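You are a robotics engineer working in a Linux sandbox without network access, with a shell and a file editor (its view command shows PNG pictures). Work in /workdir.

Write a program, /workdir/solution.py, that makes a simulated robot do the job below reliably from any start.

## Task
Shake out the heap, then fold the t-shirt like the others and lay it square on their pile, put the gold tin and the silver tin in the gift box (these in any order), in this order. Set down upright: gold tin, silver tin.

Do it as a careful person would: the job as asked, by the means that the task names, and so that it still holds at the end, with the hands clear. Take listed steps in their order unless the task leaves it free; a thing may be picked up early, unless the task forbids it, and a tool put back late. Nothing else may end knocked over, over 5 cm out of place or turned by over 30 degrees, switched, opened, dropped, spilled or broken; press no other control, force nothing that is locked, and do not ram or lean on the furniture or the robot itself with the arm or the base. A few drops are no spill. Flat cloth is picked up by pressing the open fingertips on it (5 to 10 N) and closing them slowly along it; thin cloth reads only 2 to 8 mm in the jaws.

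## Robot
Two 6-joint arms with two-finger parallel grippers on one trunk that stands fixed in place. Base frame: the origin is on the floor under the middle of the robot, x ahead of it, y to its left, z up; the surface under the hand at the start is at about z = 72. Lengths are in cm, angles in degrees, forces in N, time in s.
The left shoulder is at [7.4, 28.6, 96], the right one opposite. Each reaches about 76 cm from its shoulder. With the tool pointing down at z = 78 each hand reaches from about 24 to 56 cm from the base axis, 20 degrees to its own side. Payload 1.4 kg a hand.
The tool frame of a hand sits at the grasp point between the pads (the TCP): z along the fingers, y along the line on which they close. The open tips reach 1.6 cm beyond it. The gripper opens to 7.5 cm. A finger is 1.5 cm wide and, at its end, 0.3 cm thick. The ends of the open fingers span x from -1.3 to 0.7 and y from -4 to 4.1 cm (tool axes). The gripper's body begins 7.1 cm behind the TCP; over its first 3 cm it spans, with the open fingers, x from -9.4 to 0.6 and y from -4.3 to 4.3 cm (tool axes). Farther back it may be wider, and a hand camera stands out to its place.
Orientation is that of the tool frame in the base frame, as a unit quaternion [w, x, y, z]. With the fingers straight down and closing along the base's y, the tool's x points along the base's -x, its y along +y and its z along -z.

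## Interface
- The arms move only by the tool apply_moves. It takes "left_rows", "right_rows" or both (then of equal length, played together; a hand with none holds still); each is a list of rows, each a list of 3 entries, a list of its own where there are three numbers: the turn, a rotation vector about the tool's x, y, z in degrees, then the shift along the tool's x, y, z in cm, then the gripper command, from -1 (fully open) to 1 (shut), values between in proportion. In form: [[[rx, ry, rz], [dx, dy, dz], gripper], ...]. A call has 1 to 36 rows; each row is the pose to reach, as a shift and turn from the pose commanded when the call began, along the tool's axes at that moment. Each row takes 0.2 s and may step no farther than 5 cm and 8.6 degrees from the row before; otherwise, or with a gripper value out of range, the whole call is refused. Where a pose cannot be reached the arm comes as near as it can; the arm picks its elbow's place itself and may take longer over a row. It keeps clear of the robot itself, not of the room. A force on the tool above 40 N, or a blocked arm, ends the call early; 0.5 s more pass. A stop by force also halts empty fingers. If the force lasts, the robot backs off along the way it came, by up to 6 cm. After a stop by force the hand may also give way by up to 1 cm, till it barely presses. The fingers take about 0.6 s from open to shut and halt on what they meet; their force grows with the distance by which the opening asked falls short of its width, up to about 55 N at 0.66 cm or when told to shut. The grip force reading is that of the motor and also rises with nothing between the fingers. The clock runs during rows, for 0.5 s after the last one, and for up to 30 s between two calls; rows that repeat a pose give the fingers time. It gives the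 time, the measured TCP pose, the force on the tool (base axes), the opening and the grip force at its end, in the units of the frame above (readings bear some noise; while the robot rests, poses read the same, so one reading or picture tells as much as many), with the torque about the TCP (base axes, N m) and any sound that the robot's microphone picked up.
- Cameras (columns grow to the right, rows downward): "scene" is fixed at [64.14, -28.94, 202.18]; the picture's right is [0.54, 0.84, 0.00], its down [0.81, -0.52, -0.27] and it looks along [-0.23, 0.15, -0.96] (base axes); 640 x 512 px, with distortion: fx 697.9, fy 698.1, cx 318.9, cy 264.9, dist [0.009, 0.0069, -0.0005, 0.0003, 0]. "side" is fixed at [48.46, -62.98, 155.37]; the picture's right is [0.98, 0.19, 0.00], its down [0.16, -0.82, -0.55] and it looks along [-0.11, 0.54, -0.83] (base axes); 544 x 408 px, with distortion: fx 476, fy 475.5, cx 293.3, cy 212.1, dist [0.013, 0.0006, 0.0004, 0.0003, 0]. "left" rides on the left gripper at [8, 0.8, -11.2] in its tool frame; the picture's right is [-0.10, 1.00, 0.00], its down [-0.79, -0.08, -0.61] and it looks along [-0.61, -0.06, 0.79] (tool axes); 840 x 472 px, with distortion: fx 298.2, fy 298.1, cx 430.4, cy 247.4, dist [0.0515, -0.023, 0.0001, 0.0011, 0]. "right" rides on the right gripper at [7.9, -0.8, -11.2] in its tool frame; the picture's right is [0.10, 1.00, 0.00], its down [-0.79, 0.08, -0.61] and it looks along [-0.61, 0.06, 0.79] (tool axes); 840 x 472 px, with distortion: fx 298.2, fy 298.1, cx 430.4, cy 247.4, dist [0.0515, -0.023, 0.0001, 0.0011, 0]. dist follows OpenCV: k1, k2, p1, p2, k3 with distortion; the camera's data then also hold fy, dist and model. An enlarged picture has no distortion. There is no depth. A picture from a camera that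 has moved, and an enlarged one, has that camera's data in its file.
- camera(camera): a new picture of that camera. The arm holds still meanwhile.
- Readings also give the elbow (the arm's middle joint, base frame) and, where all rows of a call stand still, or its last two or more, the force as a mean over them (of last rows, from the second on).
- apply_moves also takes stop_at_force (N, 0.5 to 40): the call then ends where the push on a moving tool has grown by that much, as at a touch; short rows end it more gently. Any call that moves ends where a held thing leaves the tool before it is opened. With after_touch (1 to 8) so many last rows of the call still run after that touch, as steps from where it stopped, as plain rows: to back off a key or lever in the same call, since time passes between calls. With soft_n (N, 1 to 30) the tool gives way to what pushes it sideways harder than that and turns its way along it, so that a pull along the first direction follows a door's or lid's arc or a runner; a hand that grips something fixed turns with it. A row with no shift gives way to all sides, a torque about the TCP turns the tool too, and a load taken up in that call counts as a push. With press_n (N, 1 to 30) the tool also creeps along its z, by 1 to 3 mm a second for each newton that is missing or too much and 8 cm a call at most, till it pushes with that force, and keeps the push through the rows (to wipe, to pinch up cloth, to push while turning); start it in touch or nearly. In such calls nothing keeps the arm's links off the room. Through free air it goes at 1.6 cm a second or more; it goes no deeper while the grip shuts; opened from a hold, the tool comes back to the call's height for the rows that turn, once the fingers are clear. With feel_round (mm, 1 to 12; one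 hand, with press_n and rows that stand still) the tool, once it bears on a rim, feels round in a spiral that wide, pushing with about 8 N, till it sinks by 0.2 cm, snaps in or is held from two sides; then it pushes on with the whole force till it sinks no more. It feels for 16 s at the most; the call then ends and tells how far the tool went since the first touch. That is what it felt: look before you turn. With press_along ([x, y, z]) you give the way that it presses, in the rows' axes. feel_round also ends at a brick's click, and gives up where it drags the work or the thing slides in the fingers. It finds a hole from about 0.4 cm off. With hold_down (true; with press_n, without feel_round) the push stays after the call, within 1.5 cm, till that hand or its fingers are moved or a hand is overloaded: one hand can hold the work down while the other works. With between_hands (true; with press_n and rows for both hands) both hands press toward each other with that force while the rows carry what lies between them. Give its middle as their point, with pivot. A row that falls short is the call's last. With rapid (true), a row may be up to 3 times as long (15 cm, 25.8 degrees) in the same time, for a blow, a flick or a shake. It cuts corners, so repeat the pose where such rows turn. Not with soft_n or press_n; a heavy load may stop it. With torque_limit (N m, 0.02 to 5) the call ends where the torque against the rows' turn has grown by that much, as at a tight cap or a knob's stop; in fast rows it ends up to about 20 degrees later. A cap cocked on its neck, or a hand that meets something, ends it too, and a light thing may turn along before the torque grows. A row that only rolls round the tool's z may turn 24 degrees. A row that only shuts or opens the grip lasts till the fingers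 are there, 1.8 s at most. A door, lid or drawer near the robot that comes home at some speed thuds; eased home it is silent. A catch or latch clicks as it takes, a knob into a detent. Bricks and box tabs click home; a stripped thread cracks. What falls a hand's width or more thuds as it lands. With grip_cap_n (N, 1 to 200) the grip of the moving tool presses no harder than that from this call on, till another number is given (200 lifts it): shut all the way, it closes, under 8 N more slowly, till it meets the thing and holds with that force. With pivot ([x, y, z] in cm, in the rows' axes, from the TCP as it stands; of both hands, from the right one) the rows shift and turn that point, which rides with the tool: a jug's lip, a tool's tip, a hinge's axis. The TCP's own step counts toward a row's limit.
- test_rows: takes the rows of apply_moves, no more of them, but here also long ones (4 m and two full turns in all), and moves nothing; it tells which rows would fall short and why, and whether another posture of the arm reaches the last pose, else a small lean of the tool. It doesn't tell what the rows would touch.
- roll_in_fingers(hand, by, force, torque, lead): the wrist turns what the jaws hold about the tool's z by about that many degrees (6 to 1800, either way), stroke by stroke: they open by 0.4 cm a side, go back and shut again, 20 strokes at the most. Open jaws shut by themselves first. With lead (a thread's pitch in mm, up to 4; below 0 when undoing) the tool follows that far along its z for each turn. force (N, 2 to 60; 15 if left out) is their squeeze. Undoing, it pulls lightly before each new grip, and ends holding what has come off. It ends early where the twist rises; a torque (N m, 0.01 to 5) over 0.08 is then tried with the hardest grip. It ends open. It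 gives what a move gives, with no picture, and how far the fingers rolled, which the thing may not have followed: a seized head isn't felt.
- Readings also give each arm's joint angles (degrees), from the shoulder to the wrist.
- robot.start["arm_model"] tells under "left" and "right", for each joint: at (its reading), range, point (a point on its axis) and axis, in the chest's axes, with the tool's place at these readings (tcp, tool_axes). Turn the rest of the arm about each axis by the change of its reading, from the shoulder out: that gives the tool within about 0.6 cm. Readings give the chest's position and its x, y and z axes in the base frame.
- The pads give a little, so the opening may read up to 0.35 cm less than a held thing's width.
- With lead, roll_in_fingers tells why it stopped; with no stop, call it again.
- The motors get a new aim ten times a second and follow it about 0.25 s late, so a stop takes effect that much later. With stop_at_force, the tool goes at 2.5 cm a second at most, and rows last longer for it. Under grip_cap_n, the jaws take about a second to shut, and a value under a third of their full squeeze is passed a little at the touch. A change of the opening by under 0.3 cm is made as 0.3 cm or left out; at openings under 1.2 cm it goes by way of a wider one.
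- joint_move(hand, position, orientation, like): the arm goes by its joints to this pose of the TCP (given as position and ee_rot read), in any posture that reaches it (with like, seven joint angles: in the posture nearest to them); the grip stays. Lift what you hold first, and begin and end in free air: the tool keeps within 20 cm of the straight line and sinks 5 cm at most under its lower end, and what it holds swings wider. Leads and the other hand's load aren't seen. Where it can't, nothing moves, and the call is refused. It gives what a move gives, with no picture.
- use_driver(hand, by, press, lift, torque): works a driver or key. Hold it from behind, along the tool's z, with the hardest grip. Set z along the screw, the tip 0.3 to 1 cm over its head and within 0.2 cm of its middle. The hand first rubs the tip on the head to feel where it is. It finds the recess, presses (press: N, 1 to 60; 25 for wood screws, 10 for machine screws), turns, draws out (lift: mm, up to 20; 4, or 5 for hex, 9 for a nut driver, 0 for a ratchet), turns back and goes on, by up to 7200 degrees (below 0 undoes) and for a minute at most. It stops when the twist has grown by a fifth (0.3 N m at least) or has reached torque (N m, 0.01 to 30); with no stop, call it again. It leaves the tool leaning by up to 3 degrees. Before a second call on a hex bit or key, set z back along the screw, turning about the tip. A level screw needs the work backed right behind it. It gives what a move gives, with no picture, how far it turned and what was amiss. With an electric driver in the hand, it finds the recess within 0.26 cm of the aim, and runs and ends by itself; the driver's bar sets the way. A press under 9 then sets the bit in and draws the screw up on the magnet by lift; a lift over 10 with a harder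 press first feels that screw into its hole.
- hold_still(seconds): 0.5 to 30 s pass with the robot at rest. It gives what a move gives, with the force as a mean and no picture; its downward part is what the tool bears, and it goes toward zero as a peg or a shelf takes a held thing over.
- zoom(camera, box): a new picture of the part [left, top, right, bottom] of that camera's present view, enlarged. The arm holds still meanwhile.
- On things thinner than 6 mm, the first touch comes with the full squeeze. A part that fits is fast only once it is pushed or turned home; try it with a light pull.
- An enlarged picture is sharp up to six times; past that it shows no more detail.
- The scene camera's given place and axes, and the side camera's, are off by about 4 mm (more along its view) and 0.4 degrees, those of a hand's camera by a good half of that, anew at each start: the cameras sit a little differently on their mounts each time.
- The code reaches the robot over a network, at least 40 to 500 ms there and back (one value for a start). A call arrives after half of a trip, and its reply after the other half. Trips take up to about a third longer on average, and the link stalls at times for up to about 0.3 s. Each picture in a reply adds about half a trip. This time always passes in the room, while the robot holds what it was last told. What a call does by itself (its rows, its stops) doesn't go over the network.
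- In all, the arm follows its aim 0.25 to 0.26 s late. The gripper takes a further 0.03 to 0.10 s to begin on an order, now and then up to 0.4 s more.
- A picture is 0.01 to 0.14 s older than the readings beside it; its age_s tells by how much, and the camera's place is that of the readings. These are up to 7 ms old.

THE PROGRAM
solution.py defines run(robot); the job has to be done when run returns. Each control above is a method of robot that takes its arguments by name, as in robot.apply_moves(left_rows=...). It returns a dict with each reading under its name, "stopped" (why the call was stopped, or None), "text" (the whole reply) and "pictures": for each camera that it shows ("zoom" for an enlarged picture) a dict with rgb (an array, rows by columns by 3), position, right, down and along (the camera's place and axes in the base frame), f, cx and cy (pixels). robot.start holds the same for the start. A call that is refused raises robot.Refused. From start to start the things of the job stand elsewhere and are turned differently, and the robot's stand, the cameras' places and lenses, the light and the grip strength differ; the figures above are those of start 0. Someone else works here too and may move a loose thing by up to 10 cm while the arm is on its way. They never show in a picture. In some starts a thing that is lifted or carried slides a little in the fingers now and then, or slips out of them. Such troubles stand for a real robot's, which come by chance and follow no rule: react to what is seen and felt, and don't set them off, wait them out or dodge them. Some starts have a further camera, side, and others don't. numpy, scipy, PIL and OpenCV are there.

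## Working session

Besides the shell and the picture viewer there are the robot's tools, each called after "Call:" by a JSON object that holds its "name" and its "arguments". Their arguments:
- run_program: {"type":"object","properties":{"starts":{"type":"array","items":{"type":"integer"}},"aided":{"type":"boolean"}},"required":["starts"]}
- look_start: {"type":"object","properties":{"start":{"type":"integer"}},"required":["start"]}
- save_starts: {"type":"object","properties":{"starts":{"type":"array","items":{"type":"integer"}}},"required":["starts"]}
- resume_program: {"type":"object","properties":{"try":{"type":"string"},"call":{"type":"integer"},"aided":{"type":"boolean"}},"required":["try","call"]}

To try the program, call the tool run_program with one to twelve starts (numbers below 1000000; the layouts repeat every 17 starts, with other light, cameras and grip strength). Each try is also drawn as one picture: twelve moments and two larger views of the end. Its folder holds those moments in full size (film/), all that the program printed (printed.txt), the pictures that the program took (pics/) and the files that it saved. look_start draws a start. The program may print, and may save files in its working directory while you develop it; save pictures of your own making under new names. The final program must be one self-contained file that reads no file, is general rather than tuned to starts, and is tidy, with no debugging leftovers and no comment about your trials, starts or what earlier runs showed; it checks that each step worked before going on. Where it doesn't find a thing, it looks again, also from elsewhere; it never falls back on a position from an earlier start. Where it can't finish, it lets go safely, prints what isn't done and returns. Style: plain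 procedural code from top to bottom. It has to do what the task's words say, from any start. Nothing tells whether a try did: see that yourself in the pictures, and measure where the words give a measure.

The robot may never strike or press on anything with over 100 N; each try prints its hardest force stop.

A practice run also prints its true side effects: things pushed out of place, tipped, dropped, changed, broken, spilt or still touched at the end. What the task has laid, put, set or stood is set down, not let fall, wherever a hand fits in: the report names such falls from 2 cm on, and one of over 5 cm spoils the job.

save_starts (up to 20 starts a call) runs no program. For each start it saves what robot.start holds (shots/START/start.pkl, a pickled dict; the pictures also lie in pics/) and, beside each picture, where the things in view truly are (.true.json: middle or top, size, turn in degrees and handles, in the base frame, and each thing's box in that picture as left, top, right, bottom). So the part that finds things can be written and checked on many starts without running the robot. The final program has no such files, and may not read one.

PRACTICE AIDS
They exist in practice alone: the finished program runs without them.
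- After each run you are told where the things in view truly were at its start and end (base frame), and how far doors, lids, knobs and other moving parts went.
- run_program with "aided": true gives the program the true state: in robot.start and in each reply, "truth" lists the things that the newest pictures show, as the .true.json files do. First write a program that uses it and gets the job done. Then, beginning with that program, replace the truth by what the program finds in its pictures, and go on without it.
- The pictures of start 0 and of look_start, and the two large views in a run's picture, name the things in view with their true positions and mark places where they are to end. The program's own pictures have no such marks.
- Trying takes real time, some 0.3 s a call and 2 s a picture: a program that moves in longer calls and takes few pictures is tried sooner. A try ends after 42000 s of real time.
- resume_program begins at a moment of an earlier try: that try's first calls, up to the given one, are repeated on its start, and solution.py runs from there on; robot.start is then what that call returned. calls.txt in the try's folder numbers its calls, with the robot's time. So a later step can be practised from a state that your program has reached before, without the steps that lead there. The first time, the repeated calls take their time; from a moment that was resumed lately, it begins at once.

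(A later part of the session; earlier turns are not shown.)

```bash
cd /workdir && cat mk.sh && wc -l src/*.py && cat src/a_motion.py
```

```text
#!/bin/bash
cat src/[a-f]_*.py src/x_debug.py "$@" > solution.py && python3 -m py_compile solution.py
  282 src/a_motion.py
  267 src/b_vision.py
  205 src/c_things.py
  498 src/d_cloth.py
  226 src/e_pile.py
   54 src/f_main.py
   10 src/t1.py
   34 src/t2.py
   19 src/t3.py
   14 src/t4.py
   99 src/x_debug.py
 1708 total
import math

import cv2
import numpy as np
from scipy.optimize import least_squares
from scipy.spatial.transform import Rotation

TABLE = 72.0
HANDS = ('left', 'right')
SIDE = {'left': 1, 'right': -1}
OTHER = {'left': 'right', 'right': 'left'}
JOINT_LOW = (-148, -88, 2, -88, 2, -118)
JOINT_HIGH = (173, 118, 175, 88, 178, 118)
UPPER_ARM, FOREARM = 26.4, 25.22
JOINT_STIFFNESS = np.array([8000, 8000, 1000])  # shoulder, elbow, wrist in N cm per radian

# A hand's pose is [x, y, z, bearing, tilt, roll, opening]: the fingers lean by
# tilt from straight down toward the bearing; with roll 0 the jaws close level.
X, Y, Z, BEARING, TILT, ROLL, OPENING = range(7)
aimed = {}
reading = {}
place = {}


class Failed(Exception):
    pass


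# ---------------------------------------------------------------- geometry

def unit(degrees):
    return np.array([math.cos(math.radians(degrees)), math.sin(math.radians(degrees))])


def heading(v):
    return math.degrees(math.atan2(v[1], v[0]))


def wrap(degrees, period=360.0):
    return (degrees + period / 2) % period - period / 2


def tool_axes(bearing, tilt, roll):
    cb, sb, ct, st, cr, sr = (f(math.radians(a)) for a in (bearing, tilt, roll) for f in (math.cos, math.sin))
    x, y = (-ct * cb, -ct * sb, -st), (-sb, cb, 0.0)
    return ([cr * a - sr * b for a, b in zip(x, y)], [cr * b + sr * a for a, b in zip(x, y)],
            [st * cb, st * sb, -ct])


def rotation(pose):
    return np.array(tool_axes(*pose[BEARING:OPENING])).T


def posture(hand, pose):
    """The joint angles at a pose in radians, and the cm left to the stretched arm."""
    side = SIDE[hand]
    x, _, z = tool_axes(*pose[BEARING:OPENING])
    wrist = [pose[i] - 4.4 * x[i] - 16.63 * z[i] - o for i, o in enumerate((6, 30 * side, 96))]
    swing = math.atan2(wrist[1], wrist[0])
    c, s = math.cos(swing), math.sin(swing)
    sideways = math.asin(max(-1, min(1, c * z[1] - s * z[0])))
    pitch = math.atan2(-z[2], c * z[0] + s * z[1])
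    pitch += 2 * math.pi * (pitch < -math.pi / 2)
    out = math.hypot(wrist[0], wrist[1]) - 7.4 * math.cos(pitch) - 2
    up = wrist[2] + 7.4 * math.sin(pitch)
    spare = UPPER_ARM + FOREARM - math.hypot(out, up)
    span = min(max(math.hypot(out, up), 2.0), UPPER_ARM + FOREARM - 1e-6)
    shoulder = math.atan2(out, up) - math.acos((UPPER_ARM ** 2 + span ** 2 - FOREARM ** 2) / (2 * UPPER_ARM * span))
    elbow = math.pi + 0.24 - math.acos((UPPER_ARM ** 2 + FOREARM ** 2 - span ** 2) / (2 * UPPER_ARM * FOREARM))
    x0 = (-math.sin(pitch) * c, -math.sin(pitch) * s, -math.cos(pitch))
    y0 = (z[1] * x0[2] - z[2] * x0[1], z[2] * x0[0] - z[0] * x0[2], z[0] * x0[1] - z[1] * x0[0])
    roll = math.atan2(sum(a * b for a, b in zip(x, y0)), sum(a * b for a, b in zip(x, x0)))
    return (-side * swing, shoulder, elbow, pitch - shoulder - elbow + math.pi / 2,
            math.pi / 2 + side * sideways, -side * roll), spare


def joint_margin(hand, pose):
    """Degrees left to the nearest joint limit or to the stretched arm."""
    joints, spare = posture(hand, pose)
    return min(5 * spare, *(min(math.degrees(q) - low, high - math.degrees(q))
                            for q, low, high in zip(joints, JOINT_LOW, JOINT_HIGH)))


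def pressing(hand, pose, force):
    """The pose to command so that the soft arm stays at this one and presses down with that force."""
    (swing, shoulder, elbow, wrist, _, _), _ = posture(hand, pose)
    along = unit(-SIDE[hand] * math.degrees(swing))
    tcp = np.array([(pose[:2] - (6, 30 * SIDE[hand])) @ along, pose[Z]])
    joints = np.cumsum([(2, 96), UPPER_ARM * np.array([math.sin(shoulder), math.cos(shoulder)]),
                        FOREARM * np.array([math.sin(shoulder + elbow - 0.24), math.cos(shoulder + elbow - 0.24)])], 0)
    arms = tcp - joints
    turns = force * arms[:, 0] / JOINT_STIFFNESS
    command = shifted(pose, (*(along * (turns @ arms[:, 1])), -turns @ arms[:, 0]))
    command[TILT] -= math.degrees(turns.sum())
    return command


def outward(hand, point):
    return heading((point[0] - 6, point[1] - 30 * SIDE[hand]))


def with_reach(hand, pose, margin=6):
    """The pose with the nearest tilt that the arm reaches, or None."""
    trial = [float(v) for v in pose]
    for change in range(0, 111, 2):
        for tilt in (pose[TILT] + change, pose[TILT] - change):
            trial[TILT] = tilt
            if min(-10, pose[TILT]) <= tilt <= 110 and joint_margin(hand, trial) > margin:
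                return np.array(trial)
    return None


def at(hand, point, bearing=None, tilt=0, roll=0, opening=None):
    """A pose within reach; close to the trunk the fingers lean back so that the wrist clears it."""
    if tilt == 0 and abs(point[1]) < 40:
        tilt = np.interp(point[0], (25, 31), (-12, 0))
    pose = np.array([*point, outward(hand, point) if bearing is None else bearing, tilt, roll,
                     np.nan if opening is None else opening], float)
    for margin in (13, 8, 3):
        reached = with_reach(hand, pose, margin)
        if reached is not None:
            return reached
    return pose


def shifted(pose, by=(0, 0, 0), opening=None):
    pose = np.array(pose, float)
    pose[:3] += by
    if opening is not None:
        pose[OPENING] = opening
    return pose


# ------------------------------------------------------------------ motion

def position(hand):
    return np.array(reading[hand + '_position'], float)


def gap(hand):
    return reading[hand + '_grip_width']


def yaw_of(hand):
    return aimed[hand][BEARING] + aimed[hand][ROLL]


def measured_axes(hand):
    w, x, y, z = reading[hand + '_ee_rot']
    return Rotation.from_quat([x, y, z, w]).as_matrix()


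def take_measured_pose(hand):
    axes, ahead = measured_axes(hand), outward(hand, position(hand))
    bearing = ahead + wrap(heading(axes[:2, 2]) - ahead, 180)
    tilt = math.degrees(math.atan2(axes[:2, 2] @ unit(bearing), -axes[2, 2]))
    plain = np.array(tool_axes(bearing, tilt, 0))
    roll = math.degrees(math.atan2(-axes[:, 0] @ plain[1], axes[:, 0] @ plain[0]))
    opening = aimed[hand][OPENING] if hand in aimed else gap(hand)
    aimed[hand] = np.array([*position(hand), bearing, tilt, wrap(bearing + roll - ahead) + ahead - bearing, opening])


def as_rows(hand, poses):
    base = rotation(aimed[hand]).T
    return [[Rotation.from_matrix(base @ rotation(p)).as_rotvec(degrees=True).tolist(),
             (base @ (p[:3] - aimed[hand][:3])).tolist(), float(np.clip(1 - p[OPENING] / 3.75, -1, 1))] for p in poses]


def reaches(robot, hand, *poses):
    rows = as_rows(hand, [shifted(pose, opening=aimed[hand][OPENING]) for pose in poses])
    return 'short' not in robot.test_rows(**{hand + '_rows': rows})['text']


def play(robot, rows, **options):
    """Plays one pose a row for each hand; False if the rows were cut short."""
    count = len(next(iter(rows.values())))
    for first in range(0, count, 36):
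        arguments = {}
        for hand, poses in rows.items():
            arguments[hand + '_rows'] = as_rows(hand, poses[first:first + 36])
            aimed[hand] = poses[first:first + 36][-1].copy()
        reading.update(robot.apply_moves(**arguments, **options))
        leeway = 3 if 'out of reach' in reading['text'] else 9
        astray = any(np.linalg.norm(position(hand) - aimed[hand][:3]) > leeway for hand in rows)
        if reading['stopped'] or astray:
            for hand in rows:
                turning = astray or np.abs(rows[hand][first] - aimed[hand])[BEARING:OPENING].max() > 1
                if turning:
                    take_measured_pose(hand)
                aimed[hand][:3] = position(hand)
            return False
    return True


def plan(legs, step, turn):
    """Rows along straight legs, each a dict of poses, with the tilt kept within reach."""
    hands = [hand for hand in HANDS if any(hand in leg for leg in legs)]
    now = {hand: aimed[hand] for hand in hands}
    rows = {hand: [] for hand in hands}
    for leg in legs:
        goal = {hand: np.where(np.isnan(leg.get(hand, now[hand])), now[hand], leg.get(hand, now[hand]))
                for hand in hands}
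        parts = 1 + int(max(np.abs((goal[h] - now[h])[:OPENING] / [3, 3, 3, 8, 8, 8]).max() for h in hands))
        tracks, effort = {}, np.zeros(parts)
        for hand in hands:
            track = np.linspace(now[hand], goal[hand], parts + 1)
            for pose in track[1:]:
                reached = with_reach(hand, pose, np.interp(pose[Z] - TABLE, (6, 10), (3, 9)))
                if reached is not None:
                    pose[TILT] = reached[TILT]
            turns = Rotation.from_matrix([rotation(pose) for pose in track])
            effort = np.maximum(effort, np.maximum(np.linalg.norm(np.diff(track[:, :3], axis=0), axis=1) / step,
                                                   np.degrees((turns[:-1].inv() * turns[1:]).magnitude()) / turn))
            tracks[hand] = track
        effort = np.concatenate([[0], np.cumsum(effort + 1e-6)])
        moments = np.linspace(0, effort[-1], max(int(math.ceil(effort[-1])), leg.get('rows', 1)) + 1)[1:]
        for hand in hands:
            rows[hand] += list(np.stack([np.interp(moments, effort, column) for column in tracks[hand].T], 1))
            now[hand] = tracks[hand][-1]
    return rows


def move(robot, *legs, step=4.7, turn=7.9, **options):
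    """Moves along the legs from where the hands are read to be, which takes out the arms' sag."""
    hands = [hand for hand in HANDS if any(hand in leg for leg in legs)]
    for hand in hands:
        askew = Rotation.from_matrix(measured_axes(hand).T @ rotation(aimed[hand])).magnitude()
        if askew > math.radians(4.5) and np.linalg.norm(reading[hand + '_ft_force']) < 3:
            take_measured_pose(hand)
        aimed[hand][:3] = position(hand)
    done = play(robot, plan(legs, step, turn), **options)
    if 'other arm' in reading['text']:
        play(robot, plan([{hand: here(hand, (0, 4 * SIDE[hand], 0)) for hand in hands}], step, turn))
    elif not done and "robot's body" in reading['text']:
        play(robot, plan([{hand: here(hand) + (3, 0, 2, 0, -10, 0, 0) for hand in hands}], step, turn))
    return done


def go(robot, *legs, **options):
    if not move(robot, *legs, **options):
        raise Failed('a move was cut short')


def here(hand, by=(0, 0, 0), opening=None):
    return shifted([*position(hand), *aimed[hand][BEARING:]], by, opening)


def parked(hand, opening=None):
    return at(hand, (26, 42, 100) if hand == 'left' else (22, -54, 100), opening=opening)


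def park(robot, *hands):
    for _ in range(3 * bool(hands)):
        lifts = {hand: here(hand, (0, 0, max(0, 88 - position(hand)[2]))) for hand in hands}
        if move(robot, lifts, {hand: parked(hand) for hand in hands}):
            return


def facing(hand, point, yaw, tilt=0, bearing=None):
    """The jaws close across yaw; the fingers lean outward as far as the reach asks."""
    ahead = outward(hand, point)
    bearing = ahead if bearing is None else bearing
    return at(hand, point, bearing, tilt, ahead + np.clip(wrap(yaw - ahead), -102, 108) - bearing)


def tips_on(pose, z):
    """The pose shifted so that its fingertips, not its grasp point, are over its place and at this height."""
    return shifted(pose, np.array([0, 0, z + 0.3 - pose[Z]]) - 1.6 * rotation(pose)[:, 2])


def touch_down(robot, hand, pose):
    """Lowers the hand straight till it bears on something; gives how far above the pose it is then read to be."""
    move(robot, {hand: pose}, {hand: shifted(pose, (0, 0, -0.4))}, step=1)
    for _ in range(3):
        if position(hand)[2] < aimed[hand][Z] + 0.5 and reading[hand + '_ft_force'][2] < 4:
            play(robot, {hand: [shifted(aimed[hand], (0, 0, -0.6))]})
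    return position(hand)[2] - pose[Z]


def let_go(robot, *hands, opening=3):
    move(robot, {hand: here(hand, (0, 0, 0.3), opening) for hand in hands})
    move(robot, {hand: here(hand, (0, 0, 10)) for hand in hands})
```

```bash
cd /workdir && cat src/e_pile.py src/f_main.py src/x_debug.py
```

```text
# ---------------------------------------------------------------------- pile
# Only one hand reaches the pile. A fingertip pressed on the near margin of its
# board draws it between the arms like a trailer, and pushes it back afterwards.

HITCH, AXLE = 13.8, 42.0
STROKE = 13.0


def hitch_of(board, aside=0):
    return board[0] + turned((-HITCH, aside), board[1])


def trailed(board, aside, way):
    """The board's places while a point of its near margin goes straight along the way."""
    boards = [board]
    for _ in range(4):
        arm = hitch_of(boards[-1], aside) - boards[-1][0]
        angle = boards[-1][1] + math.degrees(turned(arm, 90) @ way / 4 / (HITCH * AXLE))
        boards.append((boards[-1][0] + arm + way / 4 - turned((-HITCH, aside), angle), angle))
    return boards


def board_miss(board, goal, leeway):
    return np.array([*(board[0] - goal[0]), board[1] - goal[1]]) / leeway


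def board_stroke(board, goal, leeway):
    """The place along the margin and the way of the first of the fewest strokes that bring the board to the goal."""
    def faults(strokes):
        now, found = board, []
        for number, (aside, *way) in enumerate(strokes.reshape(-1, 3)):
            boards = trailed(now, aside, np.array(way))
            now = boards[-1]
            excess = [math.hypot(*way) - STROKE, place['edge'] + 10 - now[0][0], now[0][1] - max(goal[0][1], board[0][1]) - 1]
            for hitch in (hitch_of(boards[0], aside), hitch_of(now, aside)):
                excess += [max(place['edge'] + 2, 26) - hitch[0], abs(distance(hitch, (6, -30)) - 41) - 16, abs(aside) - 7]
            found += [*np.maximum(excess, 0), 0.02 * aside, *np.multiply(way, 0.005 + 0.005 * number)]
        return np.array([*board_miss(now, goal, leeway), *found])

    fewest = 1 + int(distance(hitch_of(board), hitch_of(goal)) / (STROKE + 2))
    plans = [least_squares(faults, np.tile([0, *(hitch_of(goal) - hitch_of(board)) / count], count), max_nfev=25)
             for count in (fewest, fewest + 1)]
    best = min(plans, key=lambda found: found.cost + 0.04 * len(found.x)).x
    return np.clip(best[0], -7, 7), best[1:3]


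def find_board(picture, board, least=0.012):
    view = top_view(picture, BOARD_TOP)
    shown = known(view) & ~morph(teal(view) | badge(view), cv2.MORPH_DILATE, 0.5)
    shown &= depth_in(MAP, *board, BOARD_SIZE) > -9
    score = shown * (2.0 * ochre(view) - 1) * np.exp(-distance(MAP, picture['position']) / 25)
    expected = 0.0002 * np.clip(depth_in(MAP, *board, BOARD_SIZE), -9, 9)
    fit = fit_rectangle(score + expected, BOARD_SIZE, board[0], 7, board[1] + np.arange(-25, 26, 5), None)
    log('board', board[:2], fit[:2], 100 * fit[2])
    dump('board', view, lines=[turned(np.array([(1, 1), (1, -1), (-1, -1), (-1, 1)]) * BOARD_SIZE / 2, fit[1]) + fit[0]], box=(board[0][0] - 25, board[0][0] + 25, board[0][1] - 25, board[0][1] + 25))
    return fit[:2] if fit[2] > least else None


def hitch_depth(picture, hitch, angle, level):
    """How much farther along the board the hitch lies than thought, from a close look at the edge."""
    view, steps = top_view(picture, level), np.arange(-4, 3, 0.125)
    rays = hitch + turned(np.dstack(np.meshgrid(steps + HITCH - BOARD_SIZE[0] / 2, np.arange(-5, 5.1, 0.5))), angle)
    first = sample(ochre(view), rays).argmax(1)
    bare = sample(pale(view, 0.2), rays[np.arange(len(rays)), np.maximum(first - 6, 0)]) & (first > 0)
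    return np.clip(np.median(steps[first[bare]]), -2.5, 2.5) if bare.sum() > 2 else None


def finger_at(hitch, angle, side, lean, z):
    """The shut fingertip at the hitch, flat side to the pile and leaning away from it, with the wrist clear of the trunk."""
    aslant = np.clip(outward('right', hitch) - angle, -50, np.interp(distance(hitch, (6, -30)), (24, 34), (10, 50)))
    return tips_on(at('right', (*hitch, z + 1.7), angle + aslant, lean / unit(aslant)[0], side - aslant, 0), z)


def drag_board(robot, board, aside, way):
    """One brisk stroke, since the fingertip creeps on the board while it is under load."""
    boards = trailed(board, aside, way)
    stroke = [(hitch_of(moved, aside), moved[1]) for moved in boards]
    hitch, inward, along = stroke[0][0], unit(board[1]), unit(heading(way))
    side = min((-90, 90), key=lambda side: max(abs(a + side - outward('right', spot)) for spot, a in stroke))
    pushing = along @ inward
    lean = 20 + 3.5 * pushing

    def finger(depth, z):
        return finger_at(hitch + depth * inward, board[1], side, lean, z)

    move(robot, {'right': finger(-1.7, PILE_TOP + 4), 'rows': 3})
    move(robot, {'right': finger(-0.7, BOARD_TOP + 2)}, step=2)
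    seen = hitch_depth(snap(robot, 'right'), hitch, board[1], BOARD_TOP) or 0
    level = BOARD_TOP + touch_down(robot, 'right', finger(seen, BOARD_TOP))
    closer = hitch_depth(snap(robot, 'right'), hitch, board[1], level + 0.3)
    depth = (seen if closer is None else closer) + 0.3 - 0.2 * pushing
    log('stroke', aside, way, boards[-1], seen, closer, level)
    if level < BOARD_TOP + 2:
        stroke.append((stroke[-1][0] + (2.8 - pushing) * along, stroke[-1][1]))
        poses = [finger_at(spot + depth * inward, angle, side, lean, level) for spot, angle in stroke]
        force = 8 - 2.5 * along @ unit(poses[0][BEARING])
        play(robot, plan([{'right': finger(depth, level + up), 'rows': 2} for up in (1, 0)]
                         + [{'right': pressing('right', pose, force)} for pose in poses]
                         + [{'rows': 1}, {'right': shifted(poses[-2], (0, 0, 1)), 'rows': 2}], 3.4, 7))
        place['pile'] = boards[-2]
    move(robot, {'right': here('right', (*-unit(place['pile'][1]), 4))}, lifted(13, 'right'), step=3)


def slide_board(robot, goal, leeway):
    for looks in range(22):
        hitch = hitch_of(place['pile'])
        spot = hitch - max(4, distance(hitch, (6, -30)) - 47) * unit(outward('right', hitch))
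        move(robot, lifted(max(0, 88 - position('right')[2]), 'right'), {'right': at('right', (*spot, 88), opening=7.5)})
        seen = find_board(snap(robot, 'right'), place['pile'])
        place['pile'] = seen or locate_pile(robot)
        if seen and distance(hitch_of(seen), hitch) < 6:
            place.setdefault('pile home', seen)
            *off, askew = board_miss(seen, goal, leeway)
            if max(math.hypot(*off), abs(askew)) < np.clip(looks / 9, 1, 1.3):
                park(robot, 'right')
                return
            drag_board(robot, seen, *board_stroke(seen, goal, leeway))
    raise Failed('the board with the pile did not get to its place')


def fetch_board(robot, packet):
    """Brings the pile where both hands reach it, beside the folded shirt and clear of the table's edge."""
    slide_board(robot, (np.array([max(place['edge'] + 12, 42), packet[1] - 30.5]), -75), (6, 2.2, 20))


def put_board_back(robot):
    if 'pile home' in place:
        slide_board(robot, place['pile home'], (2.8, 2.8, 18))


def take_packet(robot, view, shirt, chest, angle):
    """Lifts the folded shirt by its near edge; gives how far its foot lies from the word on its chest."""
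    foot = np.mean([(end_of(shirt, chest - aside * unit(angle + 90), angle + 180) - chest) @ unit(angle) for aside in (4, 7)])
    for hand, yaw in (('right', angle + 168), ('left', angle)):
        edge = end_of(shirt, chest + (foot + GRIP[hand]) * unit(angle), angle - 90)
        inward = unit(angle + 90 + wrap(yaw - angle, 180))
        room = distance(place['things'], edge - 13 * unit(yaw)).min(initial=9)
        tilt = np.interp(room, (4, 7), (19, 34)) if hand == 'left' else 19
        if not any(pinch(robot, view, {hand: on_table(hand, edge + depth * inward, yaw, tilt)}, 6.5, 7, inward, TABLE + 1.5)
                   for depth in (0.8, 2.5)):
            raise Failed('the fingers did not catch the folded shirt')
    lift_packet(robot, (chest + (foot + PILE_SIZE[0] / 2) * unit(angle), angle, TABLE))
    return foot


def lift_packet(robot, target):
    carry(robot, *(side_line(target, *where) for where in ((-4, 10), (2, 24), (-1, PILE_TOP + 32 - target[2]))), step=3.5)


def see_pile(robot, centre, z):
    view = overview(robot, z, (distance(MAP, centre + (6, 0)) < 5))
    found = patches(morph(cloth_colour(view) | badge(view), cv2.MORPH_CLOSE, 0.5) & (distance(MAP, centre) < 24), 60)
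    if not found:
        raise Failed('the pile is out of sight')
    dump('laid', view, found[:1])
    return view, min(found, key=lambda patch: distance(MAP[patch], centre).min())


def top_edges(view, centre, direction, side):
    """How far the top shirt's side lies beyond the pile's, at the foot and at the collar; 0 where an arm hides it.

    The shirt ends at another colour or in the shade of its fold.
    """
    steps = np.arange(7.25, 20, 0.25)
    beyond = []
    for start in centre + np.outer((-8, 5), unit(direction)):
        rays = sample(view, start + turned(np.dstack(np.meshgrid(steps, np.arange(-1.5, 1.6, 0.5))), direction + side))
        light = np.median(np.append(view[teal(view) & (distance(MAP, start) < 9), 1], 0))
        end = np.argmax((teal(rays).mean(0) < 0.5) | (rays[..., 1].mean(0) < 0.87 * light) | (steps == steps[-1]))
        hidden = known(rays[:, end]).mean() < 0.5
        beyond.append(max(steps[end] - PILE_SIZE[1] / 2, 0 if hidden else -9))
    return np.array(beyond)


def fold_onto_pile(robot, centre, direction, wanted, foot, skew):
    """Folds the hanging shirt on the pile, looks before letting go, and lifts and lays it again till it fits."""
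    shift, turn, high = np.zeros(2), 0, 20
    for tries_left in (3, 2, 1, 0):
        target = (wanted + shift + (foot + PILE_SIZE[0] / 2) * unit(direction), direction + turn, PILE_TOP)
        fold_sides(robot, target, 11.5, high)
        view, shirt = see_pile(robot, centre, PILE_TOP + 1.5)
        zoom(robot, 'held', centre, PILE_TOP, ('scene',))
        chest, upward, length = lettering(view, shirt, direction)
        off = (chest + (length - WORD) / 2 * unit(upward + 90) - wanted) * (length > 7)
        askew = (upward - skew - direction) * (length > 7)
        wide = top_edges(view, centre, direction, 90)
        log('HELD', turned(off, -direction), askew, wide, 'by', shift, turn, high, 'crease', creases(view, chest, upward))
        if not tries_left or (abs(turned(off, -direction)).max() < 1.2 and abs(askew) < 6.5 and abs(wide - 0.6).max() < 1.5):
            return target
        lift_packet(robot, target)
        shift, turn = shift - 0.8 * np.clip(off, -3, 3), turn - 0.5 * np.clip(askew, -12, 12)
        high = np.clip(high - 1.6 * (wide.mean() - 0.6 - off @ unit(direction + 90)), 16, 23)


def lay_on_pile(robot):
    view, top = see_pile(robot, place['pile'][0], PILE_TOP)
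    chest, direction = chest_of(view, top & (depth_in(MAP, *place['pile'], PILE_SIZE) > -1), place['pile'][1])
    centre = chest + turned((3.5, -0.4), direction)
    log('pile', centre, direction, place['pile'])
    view, shirt, chest, angle, middle, upward = see_packet(robot)
    skew, wanted = upward - angle, centre - middle * unit(direction)
    foot = take_packet(robot, view, shirt, chest, angle)
    place['on the pile'] = True
    leave_folded(robot, fold_onto_pile(robot, centre, direction, wanted, foot, skew))
    view, shirt = see_pile(robot, centre, PILE_TOP + 1.5)
    zoom(robot, 'laid', centre, PILE_TOP)
    log('TRUE', shirt_truth(), [(t['centre'][:2], t['yaw']) for k, t in TRUTH.items() if 'folded' in k])
    chest, upward = chest_of(view, shirt, direction)
    sides = np.array([top_edges(view, centre, direction, side) for side in (-90, 90)])
    out = -depth_in(MAP[shirt & teal(view)], centre, direction, PILE_SIZE).min()
    log('ONPILE', turned(chest - wanted, -direction), upward - skew - direction, 'out', out, sides.ravel(), 'crease', creases(view, chest, upward))
    if (out > 1.6 or sides.min() < -2.6 or sides.sum(0).max() < -2.4 or distance(chest, wanted) > 2.2
            or abs(upward - skew - direction) > 9 or creases(view, chest, upward) > 4):
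        raise Failed('the shirt does not lie neat on the pile')


def take_off_pile(robot):
    """Lifts a shirt that came out badly off the pile and lays it on the table."""
    spot = place['pile'][0]
    view, _ = see_pile(robot, spot, PILE_TOP + 1.5)
    if not any(pinch(robot, view, {'right': shifted(on_table('right', spot), (0, 0, PILE_TOP - TABLE + up))}, 4, 5,
                     level=PILE_TOP + 1.5) for up in (1.2, 0.3)):
        raise Failed('the shirt does not lie neat on the pile')
    set_down(robot)


# ------------------------------------------------------------------- the job

def fold_shirt(robot):
    if abs(place['slant']) > 15:
        raise Failed('the table does not lie in front of both arms')
    place['pile'] = locate_pile(robot)
    park(robot, 'right')
    clear_table(robot)
    take_heap(robot)
    for tries_left in range(7, -1, -1):
        try:
            fetch_board(robot, fold_on_table(robot))
            lay_on_pile(robot)
            return
        except Failed as trouble:
            log('TROUBLE', str(trouble))
            if not tries_left:
                raise
        if distance(place['pile'][0], place.get('pile home', place['pile'])[0]) > 5:
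            set_down(robot)
            if place.get('on the pile'):
                take_off_pile(robot)
            put_board_back(robot)


def put_tray_back(robot):
    if 'middle' in place:
        slide_tray(robot, place['tray home'], 2.5)


def attempt(robot, what, step, *arguments):
    try:
        step(robot, *arguments)
        return True
    except (Failed, robot.Refused) as trouble:
        print('Not done: %s; %s.' % (what, trouble))
        log('TROUBLE', what, str(trouble))
        set_down(robot)
        return False


def run(robot):
    reading.update(robot.start)
    for hand in HANDS:
        take_measured_pose(hand)
    if not attempt(robot, 'anything of the job', survey):
        return
    attempt(robot, 'folding the shirt onto the pile', fold_shirt)
    attempt(robot, "putting the pile's board back", put_board_back)
    attempt(robot, 'putting the tray back', put_tray_back)
    for kind in ('gold', 'silver'):
        attempt(robot, 'putting the %s tin in the gift box' % kind, put_tin_in_box, kind)


import os, time
START = int(os.getcwd().split('start')[-1].split('_')[0]) if 'start' in os.getcwd() else 0
_LOG = open('log.txt', 'w')
NCALL = [0]
LIMIT = [7000]
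TRUTH = {}
def log(*a):
    def f(v):
        if isinstance(v, (np.ndarray, float, np.floating)): return np.round(np.asarray(v, float), 2 if np.ndim(v) == 0 else 1).tolist()
        if isinstance(v, (tuple, list)): return [f(x) for x in v]
        if isinstance(v, dict): return {k: f(x) for k, x in v.items()}
        return v
    print(*[f(v) for v in a], file=_LOG, flush=True)
def note_truth(r):
    for t in r.get('truth', []) if isinstance(r.get('truth'), list) else []:
        if 'centre' in t: TRUTH[t['name'] + (' %d' % round((t['centre'][2] - 73.6) / 2.1) if t['name'].startswith('folded') else '')] = t
def shirt_truth():
    return TRUTH.get('teal promo t-shirt', {})
def which(p):
    if 'own_corners' not in shirt_truth(): return None
    c = np.array(shirt_truth()['own_corners']); d = np.linalg.norm(c[:, :len(p)] - p, axis=1)
    return 'HHSS'[d.argmin()] + '%d:%.0f' % (d.argmin(), d.min())
class Spy:
    def __init__(s, robot):
        s.robot = robot; s.start = robot.start; s.Refused = robot.Refused; s.t0 = time.time(); note_truth(robot.start)
    def __getattr__(s, name):
        def call(**k):
            import sys
            f = sys._getframe(1); names = []
            while f and f.f_code.co_name not in ('run', '_run'):
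                if f.f_code.co_name not in ('play', 'move', 'go', 'snap', 'overview', '<listcomp>', '<dictcomp>'): names.append(f.f_code.co_name)
                f = f.f_back
            if time.time() - s.t0 > LIMIT[0]: raise TimeoutError('time')
            r = getattr(s.robot, name)(**k); NCALL[0] += 1; note_truth(r)
            tag = '%d %s' % (NCALL[0], '<'.join(names[:2]))
            if name == 'apply_moves':
                parts = []
                for h in HANDS:
                    if h + '_rows' in k:
                        w, x, y, z = r[h + '_ee_rot']
                        e = np.degrees((Rotation.from_quat([x, y, z, w]).inv() * Rotation.from_matrix(rotation(aimed[h]))).magnitude())
                        parts.append('%s %s e%s %.0f° F%s w%.2f' % (h[0], ','.join('%.1f' % v for v in aimed[h][:3]) + ',' + ','.join('%.0f' % v for v in aimed[h][3:6]), ','.join('%.1f' % v for v in np.array(r[h + '_position']) - aimed[h][:3]), e, ','.join('%.0f' % v for v in r[h + '_ft_force']), r[h + '_grip_width']))
                log(tag, 't=%.0f/%.0f' % (r['time'], time.time() - s.t0), ' | '.join(parts))
                extra = [l for l in r['text'].split('\n') if not l.startswith(('time', 'left_', 'right_', 'chest', 'truth')) and 'joints allow' not in l and 'stops so far' not in l]
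                if extra or r['stopped']: log('    TEXT', (r['stopped'] or '')[:110], ' | '.join(extra)[:300])
            else:
                t = shirt_truth()
                log(tag, k.get('camera', name), *([np.array(t['own_corners']).round().astype(int).tolist(), 'neck', t.get('neck'), 'open', t.get('lies_open')] if t and k.get('camera') == 'scene' and 'own_corners' in t else []))
            return r
        return call
def dump(name, view, masks=(), points=(), box=(10, 95, -75, 45), lines=()):
    im = np.clip(np.nan_to_num(view) * 215, 0, 255).astype(np.uint8)[:, :, ::-1].copy()
    px = lambda p: (int((p[1] + 110) * PIXELS), int((p[0] + 40) * PIXELS))
    a, b = px((box[0], box[2])), px((box[1], box[3]))
    if box == (10, 95, -75, 45):
        import pickle
        with open('d_%03d_%s.pkl' % (NCALL[0], name), 'wb') as f:
            pickle.dump({'view': np.float16(view[a[1]:b[1], a[0]:b[0]]), 'truth': shirt_truth(), 'place': {k: v for k, v in place.items() if k != 'free'}, 'aimed': aimed, 'reading': {k: v for k, v in reading.items() if k not in ('pictures', 'truth', 'text')}}, f)
    for m, c in zip(masks, ((0, 255, 255), (255, 0, 255), (0, 128, 255))):
        cv2.drawContours(im, cv2.findContours(m.astype(np.uint8), cv2.RETR_LIST, cv2.CHAIN_APPROX_NONE)[0], -1, c, 1)
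    for p in points: cv2.circle(im, px(p), 4, (0, 0, 255), -1)
    for P in lines: cv2.polylines(im, [np.array([px(p) for p in P])], True, (0, 0, 255), 1)
    t = shirt_truth()
    if 'own_corners' in t:
        for i, p in enumerate(t['own_corners']): cv2.circle(im, px(p), 3, (255, 128, 0) if i < 2 else (255, 255, 255), -1)
        if t.get('neck'): cv2.circle(im, px(t['neck']), 3, (0, 255, 0), -1)
    cv2.imwrite('v_%03d_%s.png' % (NCALL[0], name), im[max(a[1], 0):b[1], max(a[0], 0):b[0]][::-1, ::-1])


def resume(robot, run, call):
    import pickle, glob
    robot = Spy(robot); reading.update(robot.start)
    f = max(x for x in glob.glob('/workdir/runs/%s_start%d/d_*.pkl' % (run, START)) if int(x.split('d_')[-1][:3]) <= call)
    d = pickle.load(open(f, 'rb')); place.update(d['place']); aimed.update(d['aimed'])
    reading.update(robot.hold_still(seconds=0.5))
    place['free'] = (MAP_X > max(place['edge'] + 1, 23)) & (MAP_Y < place['middle'] + 28) & (depth_in(MAP, *place['tray'][:2], TRAY_SIZE) < -1)
    for hand in HANDS:
        take_measured_pose(hand); aimed[hand][OPENING] = 0 if gap(hand) < 1.5 else gap(hand)
    return robot


def zoom(robot, name, centre, z, cams=('scene', 'side'), reach=20):
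    for cam in [c for c in cams if c in place['cameras']]:
        p = CAMS.get(cam) or CAMS.setdefault(cam, snap(robot, cam))
        u, v = project(p, np.array([*centre, z])); h = p['f'] * reach / (np.array([*centre, z]) - p['position']).dot(p['along'])
        H, W = p['rgb'].shape[:2]
        if not (10 < u < W - 10 and 10 < v < H - 10): continue
        r = robot.zoom(camera=cam, box=[max(0, int(u - h)), max(0, int(v - h)), min(W, int(u + h)), min(H, int(v + h))])['pictures']['zoom']
        cv2.imwrite('z_%03d_%s_%s.png' % (NCALL[0], name, cam), r['rgb'][:, :, ::-1])
CAMS = {}



_run = run
def run(robot):
    try: _run(Spy(robot))
    except TimeoutError: print('TIME')
```

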